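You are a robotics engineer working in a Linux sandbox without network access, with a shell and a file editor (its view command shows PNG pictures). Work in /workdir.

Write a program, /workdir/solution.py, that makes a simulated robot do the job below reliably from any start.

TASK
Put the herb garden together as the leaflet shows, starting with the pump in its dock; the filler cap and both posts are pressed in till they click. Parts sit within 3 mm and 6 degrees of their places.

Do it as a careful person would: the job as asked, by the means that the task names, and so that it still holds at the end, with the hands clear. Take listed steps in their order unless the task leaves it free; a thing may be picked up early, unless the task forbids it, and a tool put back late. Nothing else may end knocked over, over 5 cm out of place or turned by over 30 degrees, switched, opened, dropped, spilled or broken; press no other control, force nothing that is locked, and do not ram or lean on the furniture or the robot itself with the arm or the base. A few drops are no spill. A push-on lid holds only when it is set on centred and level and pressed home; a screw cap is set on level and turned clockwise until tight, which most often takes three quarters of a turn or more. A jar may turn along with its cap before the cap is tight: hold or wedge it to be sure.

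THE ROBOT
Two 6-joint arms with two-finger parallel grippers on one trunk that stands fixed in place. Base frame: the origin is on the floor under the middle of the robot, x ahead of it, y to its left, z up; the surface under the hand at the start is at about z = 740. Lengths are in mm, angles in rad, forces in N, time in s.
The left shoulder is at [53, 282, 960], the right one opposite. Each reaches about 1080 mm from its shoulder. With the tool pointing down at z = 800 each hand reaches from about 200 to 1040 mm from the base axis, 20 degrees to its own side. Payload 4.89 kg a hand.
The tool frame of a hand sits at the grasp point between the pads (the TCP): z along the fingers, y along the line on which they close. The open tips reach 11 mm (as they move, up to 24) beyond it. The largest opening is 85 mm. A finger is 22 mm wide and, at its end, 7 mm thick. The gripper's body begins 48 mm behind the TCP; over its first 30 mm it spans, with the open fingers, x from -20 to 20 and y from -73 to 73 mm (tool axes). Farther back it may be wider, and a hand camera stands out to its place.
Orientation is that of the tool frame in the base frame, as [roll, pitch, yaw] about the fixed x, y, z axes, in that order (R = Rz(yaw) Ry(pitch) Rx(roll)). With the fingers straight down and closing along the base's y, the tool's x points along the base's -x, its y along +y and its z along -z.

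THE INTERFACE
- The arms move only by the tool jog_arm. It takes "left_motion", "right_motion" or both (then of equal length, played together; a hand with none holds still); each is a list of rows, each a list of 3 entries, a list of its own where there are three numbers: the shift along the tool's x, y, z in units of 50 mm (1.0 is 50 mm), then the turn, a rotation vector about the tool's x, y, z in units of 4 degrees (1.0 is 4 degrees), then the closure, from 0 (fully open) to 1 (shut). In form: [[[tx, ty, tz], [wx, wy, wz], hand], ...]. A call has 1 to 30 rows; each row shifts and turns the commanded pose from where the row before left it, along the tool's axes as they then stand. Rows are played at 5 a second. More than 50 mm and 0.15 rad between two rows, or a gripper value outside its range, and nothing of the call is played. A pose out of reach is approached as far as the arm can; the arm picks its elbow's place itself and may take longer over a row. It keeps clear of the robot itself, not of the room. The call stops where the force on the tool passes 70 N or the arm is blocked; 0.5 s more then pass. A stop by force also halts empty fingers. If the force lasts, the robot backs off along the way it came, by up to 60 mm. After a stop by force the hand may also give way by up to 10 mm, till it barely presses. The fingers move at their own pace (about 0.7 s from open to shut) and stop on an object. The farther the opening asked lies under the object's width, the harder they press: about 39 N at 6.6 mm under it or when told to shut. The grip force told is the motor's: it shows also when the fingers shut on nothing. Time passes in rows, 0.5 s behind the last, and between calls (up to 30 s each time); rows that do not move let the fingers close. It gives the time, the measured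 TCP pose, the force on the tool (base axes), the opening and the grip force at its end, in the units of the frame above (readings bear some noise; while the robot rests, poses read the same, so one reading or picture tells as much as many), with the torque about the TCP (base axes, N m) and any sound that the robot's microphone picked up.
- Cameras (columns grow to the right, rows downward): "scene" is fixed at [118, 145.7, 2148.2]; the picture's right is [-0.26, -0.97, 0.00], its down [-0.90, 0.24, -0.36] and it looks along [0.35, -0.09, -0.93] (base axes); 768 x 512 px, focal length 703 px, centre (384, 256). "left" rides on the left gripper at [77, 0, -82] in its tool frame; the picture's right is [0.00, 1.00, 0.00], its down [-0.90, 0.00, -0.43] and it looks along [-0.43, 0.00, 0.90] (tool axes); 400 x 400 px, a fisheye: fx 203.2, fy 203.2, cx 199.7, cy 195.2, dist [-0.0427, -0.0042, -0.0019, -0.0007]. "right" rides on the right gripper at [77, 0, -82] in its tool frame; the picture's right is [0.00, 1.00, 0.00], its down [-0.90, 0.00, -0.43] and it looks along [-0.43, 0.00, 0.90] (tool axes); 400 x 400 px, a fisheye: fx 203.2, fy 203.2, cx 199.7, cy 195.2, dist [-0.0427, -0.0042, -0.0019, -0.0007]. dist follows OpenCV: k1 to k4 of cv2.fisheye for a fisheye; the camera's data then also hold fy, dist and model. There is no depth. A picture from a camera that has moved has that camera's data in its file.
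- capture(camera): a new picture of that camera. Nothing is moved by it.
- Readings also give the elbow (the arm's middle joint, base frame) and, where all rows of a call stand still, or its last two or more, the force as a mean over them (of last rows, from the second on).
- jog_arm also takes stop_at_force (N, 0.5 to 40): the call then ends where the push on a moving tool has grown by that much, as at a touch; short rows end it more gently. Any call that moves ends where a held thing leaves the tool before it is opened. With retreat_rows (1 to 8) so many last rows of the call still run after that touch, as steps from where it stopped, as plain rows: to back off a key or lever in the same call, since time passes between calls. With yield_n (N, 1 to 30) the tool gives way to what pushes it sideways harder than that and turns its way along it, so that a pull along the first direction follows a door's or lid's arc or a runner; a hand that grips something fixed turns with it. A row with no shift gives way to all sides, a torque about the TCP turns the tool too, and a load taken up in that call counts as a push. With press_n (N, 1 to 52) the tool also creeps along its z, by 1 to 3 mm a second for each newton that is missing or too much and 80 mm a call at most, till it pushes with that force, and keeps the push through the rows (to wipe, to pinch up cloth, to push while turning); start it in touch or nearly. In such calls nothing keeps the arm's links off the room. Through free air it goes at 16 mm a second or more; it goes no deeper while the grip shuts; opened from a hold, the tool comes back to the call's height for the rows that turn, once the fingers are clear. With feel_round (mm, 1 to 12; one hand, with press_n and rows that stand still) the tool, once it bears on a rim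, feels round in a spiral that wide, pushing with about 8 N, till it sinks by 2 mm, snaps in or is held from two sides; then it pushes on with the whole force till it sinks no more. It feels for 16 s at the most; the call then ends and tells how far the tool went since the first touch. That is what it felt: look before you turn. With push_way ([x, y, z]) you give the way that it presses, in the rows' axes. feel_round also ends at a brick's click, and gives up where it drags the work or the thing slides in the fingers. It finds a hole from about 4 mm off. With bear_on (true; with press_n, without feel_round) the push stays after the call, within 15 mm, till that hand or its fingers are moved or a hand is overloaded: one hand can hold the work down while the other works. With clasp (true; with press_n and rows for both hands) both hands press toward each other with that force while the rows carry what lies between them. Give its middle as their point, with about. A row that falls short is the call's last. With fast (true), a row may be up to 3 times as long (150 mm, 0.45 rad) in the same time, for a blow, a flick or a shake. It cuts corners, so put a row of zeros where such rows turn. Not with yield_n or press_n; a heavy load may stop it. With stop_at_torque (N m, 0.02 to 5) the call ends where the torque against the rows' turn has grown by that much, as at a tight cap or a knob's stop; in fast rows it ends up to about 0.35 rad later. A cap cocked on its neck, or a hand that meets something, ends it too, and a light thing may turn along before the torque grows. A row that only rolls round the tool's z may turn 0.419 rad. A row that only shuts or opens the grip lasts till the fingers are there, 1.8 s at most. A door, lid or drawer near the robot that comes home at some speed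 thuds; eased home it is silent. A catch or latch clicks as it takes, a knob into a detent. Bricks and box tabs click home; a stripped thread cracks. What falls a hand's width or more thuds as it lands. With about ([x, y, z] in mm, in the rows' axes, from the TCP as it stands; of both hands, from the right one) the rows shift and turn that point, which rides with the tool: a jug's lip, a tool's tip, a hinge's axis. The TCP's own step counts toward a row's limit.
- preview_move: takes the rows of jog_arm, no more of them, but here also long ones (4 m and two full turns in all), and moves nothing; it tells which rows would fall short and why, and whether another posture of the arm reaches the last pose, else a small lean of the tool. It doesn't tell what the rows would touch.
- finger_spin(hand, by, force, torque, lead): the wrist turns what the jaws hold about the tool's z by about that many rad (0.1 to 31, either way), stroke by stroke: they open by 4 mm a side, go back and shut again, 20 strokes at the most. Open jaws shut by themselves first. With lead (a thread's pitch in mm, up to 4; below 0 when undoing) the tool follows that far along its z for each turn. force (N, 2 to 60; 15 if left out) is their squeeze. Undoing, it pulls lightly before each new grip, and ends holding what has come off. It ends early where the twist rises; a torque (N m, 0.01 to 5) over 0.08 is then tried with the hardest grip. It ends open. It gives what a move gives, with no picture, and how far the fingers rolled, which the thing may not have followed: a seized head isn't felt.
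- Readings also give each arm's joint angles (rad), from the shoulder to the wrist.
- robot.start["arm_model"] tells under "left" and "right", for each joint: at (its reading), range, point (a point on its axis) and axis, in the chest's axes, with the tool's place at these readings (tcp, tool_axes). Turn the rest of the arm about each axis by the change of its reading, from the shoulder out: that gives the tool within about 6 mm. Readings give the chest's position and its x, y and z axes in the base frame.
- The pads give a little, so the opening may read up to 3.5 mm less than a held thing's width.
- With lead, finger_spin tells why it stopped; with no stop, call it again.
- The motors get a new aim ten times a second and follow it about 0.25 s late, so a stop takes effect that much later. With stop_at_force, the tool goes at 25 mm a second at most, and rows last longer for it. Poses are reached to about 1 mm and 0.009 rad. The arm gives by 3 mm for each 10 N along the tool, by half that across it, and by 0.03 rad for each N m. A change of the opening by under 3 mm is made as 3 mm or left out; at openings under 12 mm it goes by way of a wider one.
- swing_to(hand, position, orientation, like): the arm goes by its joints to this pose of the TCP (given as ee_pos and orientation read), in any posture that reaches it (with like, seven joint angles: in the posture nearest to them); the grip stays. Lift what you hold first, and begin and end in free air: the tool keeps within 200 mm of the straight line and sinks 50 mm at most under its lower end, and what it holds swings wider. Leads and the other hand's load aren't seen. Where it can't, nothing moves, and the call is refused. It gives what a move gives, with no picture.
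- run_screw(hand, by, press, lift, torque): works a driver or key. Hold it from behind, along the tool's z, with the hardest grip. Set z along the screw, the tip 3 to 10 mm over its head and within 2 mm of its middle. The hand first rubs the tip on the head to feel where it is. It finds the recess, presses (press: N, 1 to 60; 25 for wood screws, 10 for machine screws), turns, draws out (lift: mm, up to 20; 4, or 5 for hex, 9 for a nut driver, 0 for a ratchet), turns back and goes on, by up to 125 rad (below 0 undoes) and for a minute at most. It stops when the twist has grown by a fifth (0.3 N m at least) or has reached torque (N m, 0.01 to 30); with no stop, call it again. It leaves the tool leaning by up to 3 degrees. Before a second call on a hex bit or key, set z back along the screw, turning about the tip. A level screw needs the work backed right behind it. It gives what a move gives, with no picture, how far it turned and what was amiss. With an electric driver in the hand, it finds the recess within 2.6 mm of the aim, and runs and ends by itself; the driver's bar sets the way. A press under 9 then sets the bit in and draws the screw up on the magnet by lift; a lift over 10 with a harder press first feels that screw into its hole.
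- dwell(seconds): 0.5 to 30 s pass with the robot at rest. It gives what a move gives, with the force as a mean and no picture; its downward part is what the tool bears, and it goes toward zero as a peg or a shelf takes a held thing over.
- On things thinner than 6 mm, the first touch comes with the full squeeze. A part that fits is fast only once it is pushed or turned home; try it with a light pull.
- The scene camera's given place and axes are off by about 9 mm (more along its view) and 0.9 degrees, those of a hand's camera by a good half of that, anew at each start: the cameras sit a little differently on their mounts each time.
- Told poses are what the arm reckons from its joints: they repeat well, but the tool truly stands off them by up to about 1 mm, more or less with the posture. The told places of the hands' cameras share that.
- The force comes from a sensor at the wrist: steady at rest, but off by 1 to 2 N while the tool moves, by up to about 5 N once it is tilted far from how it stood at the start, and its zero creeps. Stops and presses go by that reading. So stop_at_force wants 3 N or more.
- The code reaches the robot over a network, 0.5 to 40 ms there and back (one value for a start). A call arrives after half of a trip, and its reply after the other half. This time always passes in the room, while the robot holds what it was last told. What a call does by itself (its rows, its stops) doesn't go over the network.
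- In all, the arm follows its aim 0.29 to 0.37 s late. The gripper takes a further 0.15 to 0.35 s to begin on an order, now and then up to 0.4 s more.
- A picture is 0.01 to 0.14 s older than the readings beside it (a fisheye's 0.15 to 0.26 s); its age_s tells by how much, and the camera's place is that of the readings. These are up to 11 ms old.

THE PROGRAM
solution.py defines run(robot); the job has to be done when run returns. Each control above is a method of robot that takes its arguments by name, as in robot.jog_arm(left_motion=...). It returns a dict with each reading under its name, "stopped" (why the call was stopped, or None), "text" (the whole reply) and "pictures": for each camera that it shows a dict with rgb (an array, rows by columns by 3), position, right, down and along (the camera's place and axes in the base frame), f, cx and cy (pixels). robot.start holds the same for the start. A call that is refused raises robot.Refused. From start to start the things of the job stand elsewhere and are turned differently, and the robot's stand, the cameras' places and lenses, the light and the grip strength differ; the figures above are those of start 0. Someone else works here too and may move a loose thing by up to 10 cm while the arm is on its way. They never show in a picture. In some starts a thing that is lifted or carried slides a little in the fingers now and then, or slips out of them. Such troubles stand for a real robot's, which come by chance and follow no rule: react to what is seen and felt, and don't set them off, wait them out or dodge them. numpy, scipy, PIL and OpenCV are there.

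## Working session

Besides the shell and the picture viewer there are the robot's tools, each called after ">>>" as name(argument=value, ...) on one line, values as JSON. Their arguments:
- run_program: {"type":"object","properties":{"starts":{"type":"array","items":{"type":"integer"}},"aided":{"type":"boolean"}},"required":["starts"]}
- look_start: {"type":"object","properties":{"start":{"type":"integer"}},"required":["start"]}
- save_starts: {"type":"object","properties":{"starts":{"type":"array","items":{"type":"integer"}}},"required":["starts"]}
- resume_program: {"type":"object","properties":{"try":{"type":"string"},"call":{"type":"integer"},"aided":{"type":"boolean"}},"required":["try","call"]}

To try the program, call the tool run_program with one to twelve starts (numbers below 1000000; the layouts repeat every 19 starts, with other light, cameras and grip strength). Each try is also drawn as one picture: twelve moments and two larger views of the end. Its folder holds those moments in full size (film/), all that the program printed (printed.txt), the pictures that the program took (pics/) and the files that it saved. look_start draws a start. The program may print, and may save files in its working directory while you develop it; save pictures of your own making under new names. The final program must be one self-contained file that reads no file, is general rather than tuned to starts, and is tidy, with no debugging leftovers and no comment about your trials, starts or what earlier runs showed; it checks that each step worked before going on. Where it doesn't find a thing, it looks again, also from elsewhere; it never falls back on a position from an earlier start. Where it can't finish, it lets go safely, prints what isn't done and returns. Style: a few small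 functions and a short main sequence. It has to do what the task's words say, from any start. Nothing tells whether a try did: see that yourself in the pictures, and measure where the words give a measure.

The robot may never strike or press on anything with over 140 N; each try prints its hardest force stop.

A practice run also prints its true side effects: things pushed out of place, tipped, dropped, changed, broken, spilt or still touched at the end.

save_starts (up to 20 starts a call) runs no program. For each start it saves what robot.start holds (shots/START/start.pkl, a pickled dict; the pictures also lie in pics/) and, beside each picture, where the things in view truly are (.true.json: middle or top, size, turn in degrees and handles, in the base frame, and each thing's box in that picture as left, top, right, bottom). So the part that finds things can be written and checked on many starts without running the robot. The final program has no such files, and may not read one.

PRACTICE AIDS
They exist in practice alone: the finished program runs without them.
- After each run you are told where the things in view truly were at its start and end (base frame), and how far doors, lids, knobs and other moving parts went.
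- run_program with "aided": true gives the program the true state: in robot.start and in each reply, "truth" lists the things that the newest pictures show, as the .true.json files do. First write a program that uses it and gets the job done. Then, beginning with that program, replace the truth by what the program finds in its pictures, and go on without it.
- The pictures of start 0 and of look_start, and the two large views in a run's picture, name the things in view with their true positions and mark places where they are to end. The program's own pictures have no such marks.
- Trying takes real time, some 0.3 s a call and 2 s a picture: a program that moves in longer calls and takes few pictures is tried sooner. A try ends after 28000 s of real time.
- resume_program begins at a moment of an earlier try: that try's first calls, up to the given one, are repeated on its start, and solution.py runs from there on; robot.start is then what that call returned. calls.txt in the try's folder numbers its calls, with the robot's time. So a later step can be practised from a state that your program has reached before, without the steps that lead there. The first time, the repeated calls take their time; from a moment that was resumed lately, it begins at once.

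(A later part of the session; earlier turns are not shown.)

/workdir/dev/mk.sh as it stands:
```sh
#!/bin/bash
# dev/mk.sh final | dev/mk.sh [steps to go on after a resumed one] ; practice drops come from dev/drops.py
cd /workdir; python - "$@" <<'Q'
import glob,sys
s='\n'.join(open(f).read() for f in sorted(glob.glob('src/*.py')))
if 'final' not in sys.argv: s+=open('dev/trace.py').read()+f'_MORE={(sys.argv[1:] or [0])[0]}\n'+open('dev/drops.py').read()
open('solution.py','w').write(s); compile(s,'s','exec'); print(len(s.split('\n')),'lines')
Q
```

```bash
cd /workdir && cat src/f_bench*
```

```text
# ---------------------------------------------------------------- the work

PROBES = sorted(zip(*combinations(1.2 * np.arange(-3, 4), 1.2 * np.arange(-2, 3))), key=lambda p: np.hypot(0.8 * p[0], p[1]))[:17]


class Bench:
    """The hands and what they have seen of the work place."""

    def __init__(self, robot):
        self.left, self.right = self.hands = Hand(robot, 'left'), Hand(robot, 'right')
        self.things, self.bases = [], {}
        self.explored = False
        self.fresh = False  # whether nothing has been put in since the garden was last looked over

    def obstacles(self, *left_out):
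        return [thing for thing in self.things if thing.lost is None and thing not in left_out]

    def open_steps(self):
        return [step for step in STEPS if not any(thing.step is step for thing in self.things)]

    def mate(self, step):
        return self.bases[step.base].pose @ step.place

    def seat(self, step):
        return raised(self.mate(step), step.height)

    def travel(self, hand, *stops):
        """Brings the other hand out of the way and this one through the stops."""
        for other in self.hands:
            if other is not hand and gap(other.aim, other.rest) > 10:
                other.move(*route(other, other.rest, self.obstacles(other.held)), other.rest)
        hand.move(*route(hand, stops[0], self.obstacles(hand.held)), *stops)

    def look_from(self, hand, x, y, z, yaw):
        """A view from this place, or from the nearest one toward the hand's rest that is free."""
        poses = frame(*np.linspace((x, y, z), hand.rest[:3, 3], 30).T, yaw) @ DOWN
        hand.opening = 85
        self.travel(hand, poses[np.argmin(risk(hand, poses, 85, self.obstacles(), 10).clip(12))])
        return hand.look()

    def look_at(self, hand, spot, distance, side=UP, like=DOWN):
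        hand.opening = 85
        self.travel(hand, viewpoint(hand, spot, distance, side, like, self.obstacles()))
        return hand.look()

    def look_around(self, spot, distance):
        """Views of the spot from three sides, by the nearer hand."""
        hand = self.left if spot[1] > self.bases[ROOM].pose[1, 3] else self.right
        sides = frame(yaw=RANDOM.uniform(-30, 30) + np.array([60, 180, 300]), pitch=25)[:, :3, 2]
        return [self.look_at(hand, spot, distance, side) for side in sides]

    def locate(self, hand, kind, shape, pose, tool):
        """The pose of a shape that is expected at the given one, from a close view; None where it is not there."""
        size, points = abs(shape[:, :2]).max(), carry(pose, shape[:, :3])
        view = self.look_at(hand, np.r_[points.mean(0)[:2], points[:, 2].max()], max(125, 1.3 * size), like=tool)
        long_part = shape is kind.shape and size > 100
        found = fit(shape, pose, [view], slack(kind, 2, 2 * long_part, 1 * long_part))
        return found if score(shape, found, [view]) > SEEN else None

    # ------------------------------------------------------------ taking stock

    def calibrate(self, hand, thing, height):
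        """Finds how the camera really sits on the hand, from views of a large part."""
        spots = [(thing.pose @ frame(along))[:2, 3] for along in (60, 0, -60)]
        yaws, mount = (-100, 5, 100) if hand is self.left else (-90, 15, 110), hand.mount
        views = [self.look_from(hand, *spot, height, yaw) for spot, yaw in zip(spots, yaws)]
        views.append(self.look_from(hand, *spots[1], height + 100, -20 * hand.out))
        pose = fit(thing.kind.shape, thing.pose, views, slack(thing.kind, 8), (6, 6, 10, 0.6, 0.6, 0.6), (14, 9, 6, 4, 2.5, 1.5, 1.5))
        if score(thing.kind.shape, pose, views) < SEEN:
            hand.mount = mount
            raise Trouble(f'the {hand.side} camera does not see the {thing.kind.name} clearly')
        thing.pose = pose

    def survey(self, hand, x, y):
        """Finds the tray near this place and the parts on and about it."""
        height, wanted, views = 1010 if hand is self.left else 950, LOOSE_PARTS[hand.side], []
        for spots in ([(-110, -30, 0), (0, -10, 60), (90, -30, -25)], [(110, 20, 20), (-20, 50, -60), (-170, 30, 30)]):
            views += [self.look_from(hand, x + dx, y + hand.out * dy, height, hand.out * yaw) for dx, dy, yaw in spots]
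            trays, found = search(TRAYS[hand.side], views, frame(x, y, TABLE), (120, 120)), []
            holders = [tray.pose @ place for tray in trays for place in tray.kind.holders]
            for kind, count in wanted.items():
                found += search(kind, views, frame(x, y, TRAY), (260, 210), count, self.things + found, holders * kind.round)
            if trays and sum(score(thing.kind.shape, thing.pose, views) > SURE for thing in found) == sum(wanted.values()):
                break
        for thing in found:
            on_tray = all(beside(carry(inv(tray.pose), thing.pose[None, :3, 3]), tray.kind.bodies[0]) < 0 for tray in trays)
            thing.pose[2, 3] = TRAY if on_tray else TABLE
            thing.pose = fit(thing.kind.shape, thing.pose, views, slack(thing.kind, 3))
        for kind, count in wanted.items():
            missing = count - sum(thing.kind is kind for thing in found)
            found += [Thing(kind, frame(x, y, TRAY), lost=frame(x, y, TRAY)) for _ in range(missing)]
        self.things += found + trays

    def explore(self):
        """Finds the tank and the deck, calibrates both cameras on them and surveys the trays."""
        self.right.move(self.right.rest)
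        views = []
        for x, y in ((700, 150), (820, 250), (600, 50), (600, 350)):
            self.left.move(frame(x, y, 1060) @ DOWN)
            views.append(self.left.look())
            decks = search(DECK, views, frame(780, 250, TRAY), (220, 250))
            tanks = search(TANK, views, frame(820, 0, TABLE, -90), (220, 220))
            if decks and tanks:
                break
        else:
            raise Trouble('the tank or the deck was not found')
        tank, deck, room = self.things = [*tanks, *decks, Thing(ROOM, raised(tanks[0].pose, -TABLE))]
        self.bases = {thing.kind: thing for thing in self.things}
        self.calibrate(self.left, deck, 870)
        tank.pose = fit(TANK.shape, tank.pose, views, slack(TANK, 8), reaches=(9, 6, 4, 2.5))
        room.pose = raised(tank.pose, -TABLE)
        self.survey(self.left, *deck.pose[:2, 3] + (0, 140))
        self.calibrate(self.right, tank, 890)
        self.survey(self.right, *tank.pose[:2, 3] + (-20, -330))
        self.explored = True

    def inspect(self):
        """Finds the garden anew and checks that the parts on top are still in their seats."""
        seated = [thing for thing in self.things if thing.step]
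        base = self.bases[DECK if self.bases[DECK].step else TANK]
        outline = Kind(base.kind.name, PLATE if base.step else TANK.shape, base.kind.bodies)
        views = self.look_around(base.pose[:3, 3], 280)
        found = search(outline, views, base.pose, (120, 120))
        if not found:
            raise Trouble(f'the {base.kind.name} was not found')
        shift = found[0].pose @ inv(base.pose)
        for thing in [self.bases[TANK], *seated]:
            thing.pose = shift @ thing.pose
        for thing in seated:
            if thing.kind in (PUMP, DOME) and thing.step.base is base.kind:  # the other parts sit too deep to be knocked out
                shape = thing.kind.shape
                pose = fit(shape, thing.pose, views, slack(thing.kind, 2))
                if gap(pose, thing.pose) > 4 or max(score(shape, pose, [view]) for view in views) < SEEN:
                    thing.step, thing.lost = None, thing.pose

    def examine(self, kind, pose, seats):
        """The match and pose of a part that seems to be at about this pose, from close views."""
        others = self.obstacles()
        self.things.append(Thing(kind, pose))
        try:
            views = self.look_around(middle(kind, pose), max(150, 1.4 * kind.size, kind.height))
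        finally:
            self.things.pop()
        return hunt(kind, np.vstack([[pose], scatter(kind, pose, 6, others, 6000)]), seats, views, others)

    def find(self, thing):
        """Looks for a lost thing: near where it was lost, then farther about, then about where it last stood."""
        kind, others, best = thing.kind, self.obstacles(), (SEEN, None)
        seats = [(kind, thing.pose)] + [(step.looks, self.seat(step)) for step in self.open_steps() if step.kind is kind]
        for near, span, distance in ((thing.lost, 55, 260), (thing.lost, 140, 400), (thing.pose, 140, 400)):
            views = self.look_around(np.r_[middle(kind, near)[:2], TRAY + 30], distance)
            value, pose = hunt(kind, scatter(kind, near, span, others, 60000), seats, views, others)
            if value > 0.8 * SEEN:
                best = likeliest([best, self.examine(kind, pose, seats)])
            if best[0] > SURE:
                break
        if best[1] is None:
            raise Trouble(f'the {kind.name} was not found')
        thing.pose, thing.lost, thing.examined = best[1], None, True

    def take_stock(self):
        if self.explored:
            self.inspect()
        else:
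            self.explore()
        for thing in [thing for thing in self.things if thing.lost is not None]:
            self.find(thing)
        self.fresh = True

    # ------------------------------------------------------------ handling

    def take(self, thing, way):
        """Grips the thing and lifts it."""
        kind, hand, grasp = thing.kind, way.hand, way.grasp
        pose = self.locate(hand, kind, kind.shape, thing.pose, thing.pose @ grasp)
        if pose is not None and gap(pose, thing.pose) < 6:
            thing.pose = pose
        elif not thing.examined:
            thing.lost = thing.pose
            raise Trouble(f'the {kind.name} is not where it was')
        tool = thing.pose @ grasp
        thing.tried.append(tool)
        hand.opening = opening = thing.opening(way.grip)
        above = withdrawn(tool, headroom(thing, tool, opening))
        self.travel(hand, raised(above, 20), above)
        thing.lost, thing.examined = thing.pose, False
        if hand.creep(tool, 4, 5):
            raise Trouble(f'the fingers met something beside the {kind.name}')
        hand.grip(0)
        if not 0.7 * way.grip.width < hand.width < opening - 5:
            raise Trouble(f'the fingers did not get the {kind.name}')
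        x, _, z, _, pitch, _ = numbers(inv(hand.pose) @ tool)
        hand.held, hand.hold, hand.span = thing, frame(x, 0, z, pitch=pitch) @ inv(grasp), hand.width
        thing.lost = None
        hand.move(overhead(hand.aim, kind))

    def lower(self, hand, target, play):
        """Lowers what is held to the target; where it lands on a rim, tries again a little aside."""
        kind, heading = hand.held.kind, frame(yaw=numbers(target)[3])
        height = kind.entry + 8
        for x, y in PROBES:
            aim = frame(*(heading @ frame(x, y))[:3, 3]) @ target
            hand.move(raised(hand.aim, target[2, 3] + height - hand.aim[2, 3]), raised(aim, height))
            error = (aim @ hand.hold - hand.pose @ hand.hold)[:2, 3]
            hand.creep(frame(*error * (norm(error) > 0.5), -7) @ aim, 1.5, 9)
            height = hand.pose[2, 3] - target[2, 3]
            if height < play or hand.clicked:
                return
            height += min(kind.entry, 14) + 2
        raise Trouble(f'the {kind.name} does not go into its seat')

    def put(self, hand, goal, into_seat):
        """Sets the held thing down at the goal and lets go; gives the tool's pose there."""
        thing, kind = hand.held, hand.held.kind
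        _, target = release(hand, kind, hand.hold, goal, self.obstacles(thing))
        self.travel(hand, overhead(target, kind), raised(target, kind.entry + 15))
        hand.clicked = False
        self.lower(hand, target, kind.play if into_seat else np.inf)
        if into_seat and kind.clicks and not hand.clicked:
            hand.creep(raised(hand.aim, -20), 1.5, 25)
        thing.pose, thing.tried, hand.held = target @ hand.hold, [], None
        hand.grip(thing.opening())
        hand.move(raised(hand.aim, headroom(thing, hand.aim, hand.opening) + 15))
        return target

    def push_home(self, thing, goal):
        """Presses on the thing's top with the shut finger tips, and checks by touch that it is home."""
        kind = thing.kind
        top = np.r_[middle(kind, thing.pose)[:2], goal[2, 3] + kind.height]
        cost, hand, (target,) = touch(self.hands, [top], self.obstacles(thing))
        if cost < BLOCKED:
            hand.opening, hand.clicked = 0, False
            self.travel(hand, raised(target, 40), raised(target, 15))
            hand.creep(raised(target, -5 - kind.push / 2), 1, kind.push)
            home = hand.clicked or abs(hand.pose[2, 3] - target[2, 3]) < 3
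            hand.move(raised(target, 40))
        if cost >= BLOCKED or not home:
            thing.lost = thing.pose
            raise Trouble(f'the {kind.name} does not go home')

    def drags(self, thing):
        """Ways to drag the thing, or a flat part next to it, with the finger tips: the part, its new pose and the finger tips' way."""
        outline = carry(thing.pose, thing.kind.shape[:, :3])
        beside_it = [other for other in self.obstacles(thing) if other.kind is BAR and clearances([other], outline) < 25]
        for part in [thing] * (thing.fallen or not thing.kind.round) + beside_it:
            kind, others = part.kind, self.obstacles(part)
            points = carry(raised(part.pose, 4), kind.shape[:, :3])
            axis = part.pose[:3, 2 if part.fallen else 0]
            for turn, length in zip(*combinations(HALF_TURN if kind.round else range(0, 360, 45), (30, 60, 100))):
                shift = frame(yaw=turn)[:3, :3] @ unit(axis * (1, 1, 0)) * length
                room = clearances(others, points + np.linspace(0, shift, 8)[:, None])
                if (room >= room[0].clip(None, 1) - 1).all():
                    top = middle(kind, part.pose) + UP * (points[:, 2].max() - 4 - middle(kind, part.pose)[2]) * 0.8
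                    yield part, frame(*shift) @ part.pose, [top, top + shift]

    def free(self, thing):
        """Makes room about a thing that can't be gripped, and tells whether there was a way to."""
        least, best = BLOCKED, None
        for part, pose, points in self.drags(thing):
            cost, hand, tools = touch(self.hands, points, self.obstacles(part, thing))
            if cost < least:
                others = self.obstacles(part, thing) + [Thing(part.kind, pose)] * (part is not thing)
                moved = Thing(thing.kind, pose if part is thing else thing.pose)
                cost += plan(self.hands, moved, moved.pose, others).cost + gap(pose, part.pose) / 5
                if cost < least:
                    least, best = cost, (part, pose, hand, tools)
        if best:
            part, pose, hand, (start, end) = best
            hand.opening = 0
            self.travel(hand, raised(start, 50), raised(start, 25))
            thing.lost, part.lost = thing.pose, pose
            if hand.creep(raised(start, -15), 1.5, 4):
                hand.play(hand.path([end @ inv(start) @ hand.aim], 4), press_n=4, push_way=list(-hand.aim[2, :3]))
            hand.move(raised(hand.aim, 50))
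        return bool(best)

    def spots(self, thing, rest):
        """Free places before the tank where the thing can rest like this."""
        kind, others = thing.kind, self.obstacles(thing)
        x, yaw = combinations((0, -70, 70), (0, 90, 180, 270) if abs(rest[2, 2]) < 0.5 else (0,) if kind.round else (0, 90))
        poses = resting(kind, centred(kind, self.bases[ROOM].pose @ frame(x, -150, TABLE, yaw) @ rest), [])
        return [pose for pose in poses
                if clearances(others, carry(raised(pose, 3), kind.shape[:, :3])).min() > 2 and offset(kind, thing.pose, pose) > 10]

    def relay(self, thing, goal):
        """Moves the thing to a free spot where that makes the way to the goal easier, and tells whether it did."""
        kind, others = thing.kind, self.obstacles(thing)
        least, best, stations = plan(self.hands, thing, goal, others).cost - 10, None, [(0, goal)]
        for rest in kind.rests[:None if thing.fallen else 1]:
            if least < (80 if best else 40):
                break
            onwards = [(min(np.hypot(later, plan(self.hands, Thing(kind, spot), pose, others).cost) for later, pose in stations), spot)
                       for spot in self.spots(thing, rest)]
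            onwards.sort(key=lambda entry: entry[0])
            stations += onwards[:1]
            for onward, spot in onwards:
                way = plan(self.hands, thing, spot, others) if onward < least else Way()
                if np.hypot(way.cost, onward) < least:
                    least, best = np.hypot(way.cost, onward), (way, spot)
        if best:
            way, spot = best
            self.take(thing, way)
            self.put(way.hand, spot, False)
            if thing.fallen:
                thing.lost = thing.pose
                self.find(thing)
        return bool(best)

    def bring(self, thing, step):
        """Brings the thing into the step's seat, and tells whether it clicked."""
        kind, goal, others = thing.kind, self.seat(step), self.obstacles(thing)
        for _ in range(3):
            if not self.relay(thing, goal):
                break
        way = plan(self.hands, thing, goal, others)
        hand = way.hand
        if not hand:
            thing.stuck += 1
            if not self.free(thing):
                thing.lost = thing.pose
            raise Trouble(f'no hand could bring the {kind.name} to its seat')
        mate = self.locate(hand, kind, step.mate, self.mate(step), release(hand, kind, inv(way.grasp), goal, others)[1])
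        if mate is not None:
            goal = raised(mate, step.height)
        elif not self.fresh:
            raise Trouble(f'the seat of the {kind.name} does not show')
        self.take(thing, way)
        tool = self.put(hand, goal, True)
        if not kind.push:
            pose = self.locate(hand, step.looks, step.looks.shape, thing.pose, tool)
            if pose is None or offset(kind, pose, goal) > 4:
                thing.lost = thing.pose
                raise Trouble(f'the {kind.name} does not sit right')
            thing.pose = pose
        return hand.clicked

    def install(self, step):
        """Does one step of the leaflet with the loose part that suits best."""
        kind, goal = step.kind, self.seat(step)
        loose = [thing for thing in self.things if thing.kind is kind and not thing.step]
        thing = min(loose, key=lambda thing: (gap(thing.pose, goal) > 20, thing.stuck, thing.pose[2, 2] > 0.99, thing.pose[0, 3]))
        clicked = offset(kind, thing.pose, goal) > 4 and self.bring(thing, step)
        if kind.push and not clicked:
            self.push_home(thing, goal)
        thing.step, self.fresh = step, False
        if kind is DECK:
            thing.pose = frame(*numbers(thing.pose)[:2], goal[2, 3], numbers(thing.pose)[3])
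            self.calibrate(self.right, thing, 900)

    def let_go(self, hand):
        """Puts what the hand holds back where it came from, and gets the hand clear."""
        thing = hand.held
        if thing:
            with suppress(Trouble):
                hand.move(overhead(hand.aim, thing.kind))
                self.travel(hand, overhead(thing.tried[-1], thing.kind), raised(thing.tried[-1], thing.kind.entry + 15))
            with suppress(Trouble):
                hand.creep(raised(hand.aim, TABLE - hand.aim[2, 3]), 3, 8)
            thing.lost, hand.held = hand.pose @ hand.hold, None
        if gap(hand.aim, hand.rest) > 10:
            with suppress(Trouble):
                hand.grip(max(hand.opening, hand.width + 10))
                hand.move(raised(hand.aim, max(60, 900 - hand.aim[2, 3])))


def headroom(thing, tool, opening):
    """How far the tool has to rise for the finger tips to be clear above the thing."""
    top = carry(thing.pose, thing.kind.shape[:, :3] * (1, 1, thing.kind.height / thing.kind.shape[:, 2].max()))[:, 2].max()
    balls = gripper(opening)
    return top + 12 - (carry(tool, balls[:, :3])[:, 2] - balls[:, 3]).min()


def run(robot):
    bench, setbacks = Bench(robot), Counter()
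    while setbacks[len(bench.open_steps())] < 8:
        try:
            bench.take_stock()
            for step in bench.open_steps():
                bench.install(step)
            break
        except Trouble as trouble:
            print(f'Looking again, as {trouble}.')
            setbacks[len(bench.open_steps())] += 1
            for hand in bench.hands:
                bench.let_go(hand)
    for hand in bench.hands:
        with suppress(Trouble):
            bench.travel(hand, hand.rest)
    for step in bench.open_steps():
        print(f'Not done: the {step.kind.name} is not in its place.')
```

```bash
cd /workdir && cat dev/trace.py dev/sum.py dev/dr.py dev/y1.py dev/y2.py dev/mkdrops.py; cat dev/drops.py
```

```text
# ======== development tracing (not part of the final program)
import pickle, time, traceback, sys, glob, os
_NM={'pump':'water pump','light bar':'light bar','filler cap':'filler cap','float stick':'float stick','pellet':'peat pellet','basket':'grow basket','dome':'sprout dome','deck':'grow deck'}
_KINDS={k.name:k for k in (TANK,ROOM,PUMP,DECK,BASKET,PELLET,DOME,CAP,FLOAT,POST,BAR)}; _KINDS.update(TRAYS); _KN={v:k for k,v in _KINDS.items()}
_LOG=[]; _STATES=[]; _TXT=open('trace.txt','w'); _B=[]; _START=int(__import__('re').search(r'start(\d+)',os.getcwd())[1])
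np.set_printoptions(precision=1,suppress=True,linewidth=220)
def _say(*a): print(*a,file=_TXT,flush=True)
def _true(reply,kind,p):
    c=[t for t in reply.get('truth') or [] if t['name']==_NM.get(kind.name)]
    return min(c,key=lambda t:norm(np.array(t['centre'])-p)) if c else None
def _err(reply,kind,pose):
    mid=(pose@frame(z=kind.height/2))[:3,3]; t=_true(reply,kind,mid)
    return '-' if t is None else f"true-est {np.array(t['centre'])-mid} tilt {t['tilt']}"+('' if kind.round else f" yaw {(t['yaw']-numbers(pose)[3]+90)%180-90:.1f}")
def _caller():
    f=sys._getframe(2); n=[]
    while f and len(n)<3:
        if not f.f_code.co_name.startswith(('_','<')): n.append(f.f_code.co_name)
        f=f.f_back
    return '/'.join(n[::-1])
def _things(s): return [(_KN[t.kind],t.pose.copy(),t.step and _ALL.index(t.step),t.lost) for t in s.things]
def _pose(k,p): return f'{(p@frame(z=k.height/2))[:3,3]} tilt {angle(p[:3,2],UP):.0f}'
_ALL=list(STEPS); _CALLS=[0]; _LAST=[{}]; _STEP=[None]
def _wrap():
    play,look,read=Hand.play,Hand.look,Hand.read
    def _play(s,poses,**k):
        held=s.held; t0=s.reply['t']
        try: return play(s,poses,**k)
        finally:
            _CALLS[0]+=s.reply['t']!=t0; r=s.reply['stopped']; _LAST[0]=s.reply
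            r0=r and ('touch' if 'changed by as much' in r else r[:200])
            _say(f"  #{_CALLS[0]} t{s.reply['t']:.0f} {s.side[0]} {_caller()} n{len(poses)} {numbers(s.pose@DOWN)} lag{(s.pose-poses[-1])[:3,3]} w{s.width:.1f} F{s.force}",(f'HELD {(s.pose@s.hold)[:3,3]} '+_err(s.reply,held.kind,s.pose@s.hold)) if held else '',('STOP '+r0) if r else '',f"HEARD {s.reply['heard']}" if s.reply.get('heard') else '')
    def _look(s):
        r=s.robot.capture(camera=s.side); _CALLS[0]+=1; pic=r['pictures'][s.side]; _LAST[0]=r
        _LOG.append(dict(name=_caller(),call=_CALLS[0],side=s.side,pic=pic,pose=s.pose,width=s.width,truth=r.get('truth'),mount=s.mount,things=_things(_B[0]),step=_STEP[0]))
        _say(f'  #{_CALLS[0]} pic {len(_LOG)-1}'); _B[0]._view=View(s,pic); return _B[0]._view
    Hand.play,Hand.look=_play,_look
    def after(name,note):
        f=getattr(Bench,name)
        def _g(s,*a,**k):
            try: r=f(s,*a,**k)
            except Trouble as e:
                if not hasattr(e,'said'): _say('TROUBLE',name,e); e.said=1
                raise
            _say(name.upper(),note(s,r,*a)); return r
        setattr(Bench,name,_g)
    init=Bench.__init__
    def _init(s,r):
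        if r.start['t']>0: r.start['pictures']=pickle.load(open('/workdir/shots/0/start.pkl','rb'))['pictures']
        init(s,r); _B.append(s); s._t0=r.start['t']; s._m=[h.mount for h in s.hands]
    Bench.__init__=_init
    g=globals(); fit0,plan0,refine0=g['fit'],g['plan'],g['hunt']; last=[None]; fits=[]
    def _fit(*a,**k): last[0]=fit0(*a,**k); return last[0]
    def _plan(hands,thing,goal,o):
        r=plan0(hands,thing,goal,o); last.append(f"{r.hand and r.hand.side[0]}{r.cost:.0f}"); return r
    def _hunt(kind,*a):
        r=refine0(kind,*a); fits.append(r); _say('HUNT',f'{r[0]:.2f}',r[1] is not None and _pose(kind,r[1])); return r
    g['fit'],g['plan'],g['hunt']=_fit,_plan,_hunt
    after('calibrate',lambda s,r,h,t,*a:f"{h.side} {np.round(numbers(inv(s._m[s.hands.index(h)])@h.mount),2).tolist()} {np.round(numbers(t.pose),2).tolist()} "+_err(_LAST[0],t.kind,t.pose))
    after('survey',lambda s,r,h,*a:'\n    '.join(['']+[f'{t.kind.name} {numbers(t.pose)[:4]} '+('LOST' if t.lost is not None else _err(_LAST[0],t.kind,t.pose)) for t in s.things if t.kind in LOOSE_PARTS[h.side] or t.kind is TRAYS[h.side]]))
    def _conf(s,r,hand,kind,shape,pose,tool):
        q=last[0]; _LOG[-1]['confirm']=(kind.name,shape is kind.shape,pose,q)
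        return f"{kind.name} {'part' if shape is kind.shape else 'mate'} {numbers(q)[:4]} moved {(numbers(q)-numbers(pose))} m{score(shape,q,[s._view]):.2f} "+(_err(_LAST[0],kind,q) if shape is kind.shape else '')
    after('locate',_conf)
    after('lower',lambda s,r,h,t,*a:f'{h.held.kind.name} foot-goal {(h.pose@h.hold-t@h.hold)[:3,3]}')
    after('push_home',lambda s,r,*a:''); after('free',lambda s,r,*a:r)
    def _found(s,r,t):
        o=f"{t.kind.name} {_pose(t.kind,t.pose)} m{max(f[0] for f in fits if f[1] is not None and gap(f[1],t.pose)<.01):.2f} {_err(_LAST[0],t.kind,t.pose)}"; fits.clear(); return o
    after('find',_found)
    after('inspect',lambda s,r:f"{numbers(s.bases[TANK].pose)[:4]} lost {[t.kind.name for t in s.things if t.lost is not None]}")
    after('take',lambda s,r,t,w:f"{t.kind.name} w{w.grip.width} {w.hand.side} pitch {np.degrees(np.arccos(np.clip(-w.grasp[2,2],-1,1))):.0f} plan {w.cost:.0f}")
    after('install',lambda s,r,step:step.kind.name); after('explore',lambda s,r:'')
    inst=Bench.install
    def _inst(s,step):
        _STEP[0]=_ALL.index(step)
        if _STEP[0]>getattr(s,'_until',99): raise KeyboardInterrupt
        _STATES.append(dict(call=_CALLS[0],t=max(h.reply['t'] for h in s.hands),step=_STEP[0],things=_things(s),hands=[(h.aim,h.opening,h.mount) for h in s.hands]))
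        _say(f'STEP {_STEP[0]} {step.kind.name} at call {_CALLS[0]}'); return inst(s,step)
    stock=Bench.take_stock; tries=Counter()
    def _stock(s):   # practice: give a hopeless part up and go on with the rest
        tries[_STEP[0]]+=1
        if _START in _DROPS and _STEP[0] is not None and tries[_STEP[0]]>4 and _ALL[_STEP[0]] in s.open_steps() and _STEP[0]!=1:
            i=_STEP[0]; gone=[i]+([j for j in(i+4,i+8) if j<14] if 2<=i<10 else [18] if i in(16,17) else [])
            _say('TROUBLE SKIPPED',gone)
            for j in gone:
                if _ALL[j] in STEPS: STEPS.remove(_ALL[j])
            for t in s.things:
                if t.lost is not None or t.fallen:
                    import copy; k=copy.copy(t.kind); _KN[k]=_KN[t.kind]; t.kind,t.lost=k,None
        return stock(s)
    Bench.take_stock=_stock
    Bench.install=_inst
    ex=Bench.explore
    def _ex(s):
        t=s.left.reply['t']
        if not s._t0: return ex(s)
        st=min((x for f in glob.glob(f'/workdir/runs/*_start{_START}/states.pkl') for x in pickle.load(open(f,'rb'))),key=lambda x:abs(x['t']-s._t0))
        s.things=[Thing(_KINDS[k],p,None if i is None else _ALL[i],l) for k,p,i,l in st['things']]; _CALLS[0]=st['call']
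        s.bases={t.kind:t for t in s.things if t.kind in (TANK,DECK,ROOM)}; s.explored=True
        for h,(a,o,m) in zip(s.hands,st['hands']): h.aim,h.opening,h.mount=a,o,m
        for x in s.things:
            if x.fallen and x.lost is None: x.lost=x.pose
        s._until=st['step']+_MORE
        _say('RESUMED',st['step'],st['t'],t)
    Bench.explore=_ex
    travel=Bench.travel; drops=dict(_DROPS.get(_START,{}))
    def _travel(s,hand,*stops):
        if hand.held and drops.get(_STEP[0],0)<0:   # practice: let go during the lift
            hand.move(raised(hand.held.tried[-1],-drops.pop(_STEP[0]))); thing,hand.held=hand.held,None; hand.grip(hand.span+12)
            thing.lost=hand.pose@hand.hold; raise Trouble(f'the {thing.kind.name} was let go for practice')
        if hand.held and _STEP[0] in drops:   # practice: let go on the way
            poses=hand.path([*route(hand,stops[0],s.obstacles(hand.held)),stops[0]],25); k=max(1,int(len(poses)*drops.pop(_STEP[0])))
            thing,hand.held=hand.held,None
            if k>4: hand.play(poses[:k-4][-30:]) if k<=34 else (hand.play(poses[:k-34]),hand.play(poses[k-34:k-4]))
            rows=poses[max(k-4,0):k+2]; out=[]; aim=hand.aim
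            for i,p in enumerate(rows):
                d=inv(aim)@p; aim=p
                out.append([list(d[:3,3]/50),list(Rotation.from_matrix(d[:3,:3]).as_rotvec(degrees=True)/4),1 if i<len(rows)-4 else 1-(hand.span+12)/85])
            hand.read(hand.robot.jog_arm(**{hand.side+'_motion':out})); _CALLS[0]+=1; hand.aim=hand.pose; hand.opening=hand.span+12
            thing.lost=hand.pose@hand.hold; raise Trouble(f'the {thing.kind.name} was let go for practice')
        return travel(s,hand,*stops)
    Bench.travel=_travel
_run=run; _print=print; print=lambda *a,**k:_print(*a,**{"file":_TXT,"flush":True,**k})
def run(robot):
    t0=time.time(); _wrap()
    try: _run(robot)
    except KeyboardInterrupt: pass
    except Exception: _say(traceback.format_exc()); _print("EXC",traceback.format_exc()[-120:])
    if _B: _say('OPEN',[_ALL.index(s) for s in _B[0].open_steps()])
    pickle.dump(_LOG,open('log.pkl','wb')); pickle.dump(_STATES,open('states.pkl','wb')); _say('real',time.time()-t0,'cpu',time.process_time())
import sys,re,glob
# one line per step: scores, probes, depth; -q prints only steps with something unusual
quiet='-q' in sys.argv
for d in [g.split('/')[-1] for a in sys.argv[1:] if a!='-q' for g in sorted(glob.glob(f'/workdir/runs/{a}' if 'start' in a else f'/workdir/runs/{a}_*'))]:
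    cur=dict(h='explore',c=[],n=0,odd=False); out=[cur]; tail=''; t=0
    for l in open(f'/workdir/runs/{d}/trace.txt'):
        m=re.match(r'  #\d+ t(\d+)',l); t=m[1] if m else t
        if l.startswith('STEP'):
            cur=dict(h=l.split(' at call')[0][5:]+'@'+l.split()[-1],c=[],n=0,odd=False); out.append(cur)
        elif l.startswith('LOCATE'):
            m=re.search(r'(part|mate) \[.*?\] moved \[(.*?)\] m([\d.-]+) ?(true-est \[(.*?)\])?',l); mv=m[2].split()
            cur['c'].append(f"{m[1][0]}{m[3]}({mv[0]},{mv[1]})"+(f"e({','.join(m[5].split()[:2])})" if m[5] and not quiet else '')); cur['odd']|=float(m[3])<0.5
        elif 'lower/creep' in l: cur['n']+=1
        elif l.startswith('TAKE'): cur['c'].append(l.split()[-5][0]+l.split()[-3]+l.split()[-6]+'/'+l.split()[-1])
        elif l.startswith('LOWER'): cur['c'].append(f"n{cur['n']}["+' '.join(l.split('[')[1].split(']')[0].split())+']'); cur['odd']|=cur['n']>1; cur['n']=0
        elif l.startswith('TROUBLE'): cur['c'].append('!! '+l[8:100].strip()); cur['odd']=True
        elif 'push_home/creep' in l: cur['c'].append('push%.1f'%(float(re.search(r'lag\[(.*?)\]',l)[1].split()[2])-(7.5 if 'dome' in cur['h'] else 22.5)))
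        elif l.startswith('INSPECT'): cur['c'].append('lost'+l.split('lost')[1].strip())
        elif l.startswith('FIND'): cur['c'].append('\n      '+' '.join(l.split())); cur['odd']=True
        elif 'LOST' in l: cur['c'].append(l.split()[0]+' LOST'); cur['odd']=True
        elif l.startswith(('OPEN','real','Traceback')): tail+=' '+l.strip()[:22]
        if 'HEARD' in l: cur['c'].append(l.split('HEARD ')[1].strip()+('*' if 'put/creep' in l else ''))
    print('==',d,'t',t,tail)
    last=None; n=0
    for c in out:
        key=(c['h'].split('@')[0],[x for x in c['c'] if x.startswith('!!')])
        n=n+1 if key==last else 0; last=key
        if n==2: print('   ...')
        if (c['odd'] or not quiet) and n<2: print((c['h']+' '+' '.join(c['c']))[:900])
import sys,re,glob
# dr.py RUN : one line per troubled step with finds, takes and troubles
for d in [g for a in sys.argv[1:] for g in sorted(glob.glob(f'/workdir/runs/{a}' if 'start' in a else f'/workdir/runs/{a}_*'))]:
    print('==',d.split('/')[-1]); cur=None; items=[]; pic=0; nf=0
    def flush():
        if any(i.startswith('!') for i in items): print(f'{cur}:',' '.join(items)[:1100])
    for l in open(d+'/trace.txt'):
        m=re.search(r' pic (\d+)',l); pic=m[1] if m else pic
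        if l.startswith('STEP'):
            s=' '.join(l.split()[1:3])
            if s!=cur: flush(); cur=s; items=[]
        elif l.startswith('TROUBLE'):
            t=re.sub(r'^TROUBLE \w+ (the )?','',l.strip()) if 'SKIP' not in l else 'SKIP'
            items.append('!DROP' if 'practice' in t else '!'+t[:60]+';')
        elif l.startswith('FIND'):
            m=re.match(r'FIND (.*?) \[(.*?)\] tilt (\d+) m([\d.]+) (true-est \[(.*?)\] tilt (\d+))?',l)
            e=f" e{sum(float(x)**2 for x in m[6].split())**.5:.0f}/{m[7]}°" if m[5] else ''
            items.append(f"F{nf}({m[1][:4]} {','.join(str(round(float(x))) for x in m[2].split())} {m[3]}° m{m[4]}{e})"); nf+=1
        elif l.startswith('TAKE'): w=l.split(); items.append(f'{w[-5][0]}{w[-3]}')
        elif l.startswith('INSTALL'): items.append('OK')
        elif l.startswith(('Traceback','OPEN','real')): items.append('!'+l.strip()[:40])
    flush()
exec(open('/workdir/dev/off.py').read())
_K={k.name:k for k in (TANK,ROOM,PUMP,DECK,BASKET,PELLET,DOME,CAP,FLOAT,POST,BAR)}; _K.update(TRAYS)
class Rb: pass
def bench_at(d,i):
    l=pickle.load(open(f'/workdir/runs/{d}/log.pkl','rb'))[i]; rb=Rb(); rb.start=pickle.load(open('/workdir/shots/0/start.pkl','rb')); b=Bench(rb)
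    b.things=[Thing(_K[k],p,None if s is None else STEPS[s],lo) for k,p,s,lo in l['things']]; b.bases={t.kind:t for t in b.things if t.kind in(TANK,DECK,ROOM)}
    return b
def bench_step(d,step,k=0):
    st=[x for x in pickle.load(open(f'/workdir/runs/{d}/states.pkl','rb')) if x['step']==step][k]; rb=Rb(); rb.start=pickle.load(open('/workdir/shots/0/start.pkl','rb')); b=Bench(rb)
    b.things=[Thing(_K[k],p,None if s is None else STEPS[s],lo) for k,p,s,lo in st['things']]; b.bases={t.kind:t for t in b.things if t.kind in(TANK,DECK,ROOM)}
    for h,(a,o,m) in zip(b.hands,st['hands']): h.aim=h.pose=a; h.opening,h.mount=o,m
    b.call=st['call']; return b
exec(open('/workdir/dev/off.py').read())
# y2.py RUN:n ... : the close views of the n-th FIND of a run, with the found pose drawn in
import re
ims=[]
for a in sys.argv[1:]:
    d,n=a.split(':'); L=runlog(d); pics=[]; k=0
    for l in open(f'/workdir/runs/{d}/trace.txt'):
        m=re.search(r' pic (\d+)',l)
        if m: pics.append(int(m[1]))
        if l.startswith('FIND'):
            if k==int(n): break
            k+=1
    name=l[5:l.index(' [')]; kind=KINDS[name]; c=np.array(l.split('[')[1].split(']')[0].split(),float); j=pics[-1]
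    nxt=L[j+1]['things'] if j+1<len(L) else []
    pose=min((p for kk,p,_,_ in nxt if kk==name),key=lambda p:norm(middle(kind,p)-c))
    for i in pics[-3:]:
        v=L[i]['view']; im=crop(v,c,max(55,kind.height*.75,kind.size*1.2),210,[(kind.shape,pose)]); cv2.putText(im,f"{i} {score(kind.shape,pose,[v]):.2f}",(2,12),0,.4,(255,255,0),1); ims.append(im)
save('/tmp/a.png',grid(ims,6))
import sys,random
# mkdrops.py [only=0,14] start... : random practice drops
only=[a for a in sys.argv[1:] if a.startswith('only=')]; D={}
for s in (int(a) for a in sys.argv[1:] if a.isdigit()):
    r=random.Random(s)
    steps=[int(x) for x in only[0][5:].split(',')] if only else [0,r.randint(2,5),r.randint(6,9),r.randint(10,13),14,15,r.randint(16,17)]+[1]*(r.random()<.3)+[18]*(r.random()<.4)
    D[s]={i:(-r.randint(25,130) if r.random()<.35 else round(r.uniform(.05,1),2)) for i in steps}
open('/workdir/dev/drops.py','w').write(f'_DROPS={D}\n'); print(D)
_DROPS={}
```

```bash
cd /workdir && echo '_DROPS={}' > dev/drops.py && dev/mk.sh && rm -rf tmp/src_018 && cp -r src tmp/src_018 && df -h /workdir | tail -1 && du -sh runs
```

```text
1314 lines
/dev/vda        252G  5.2G   76G   7% /
3.7G	runs
```

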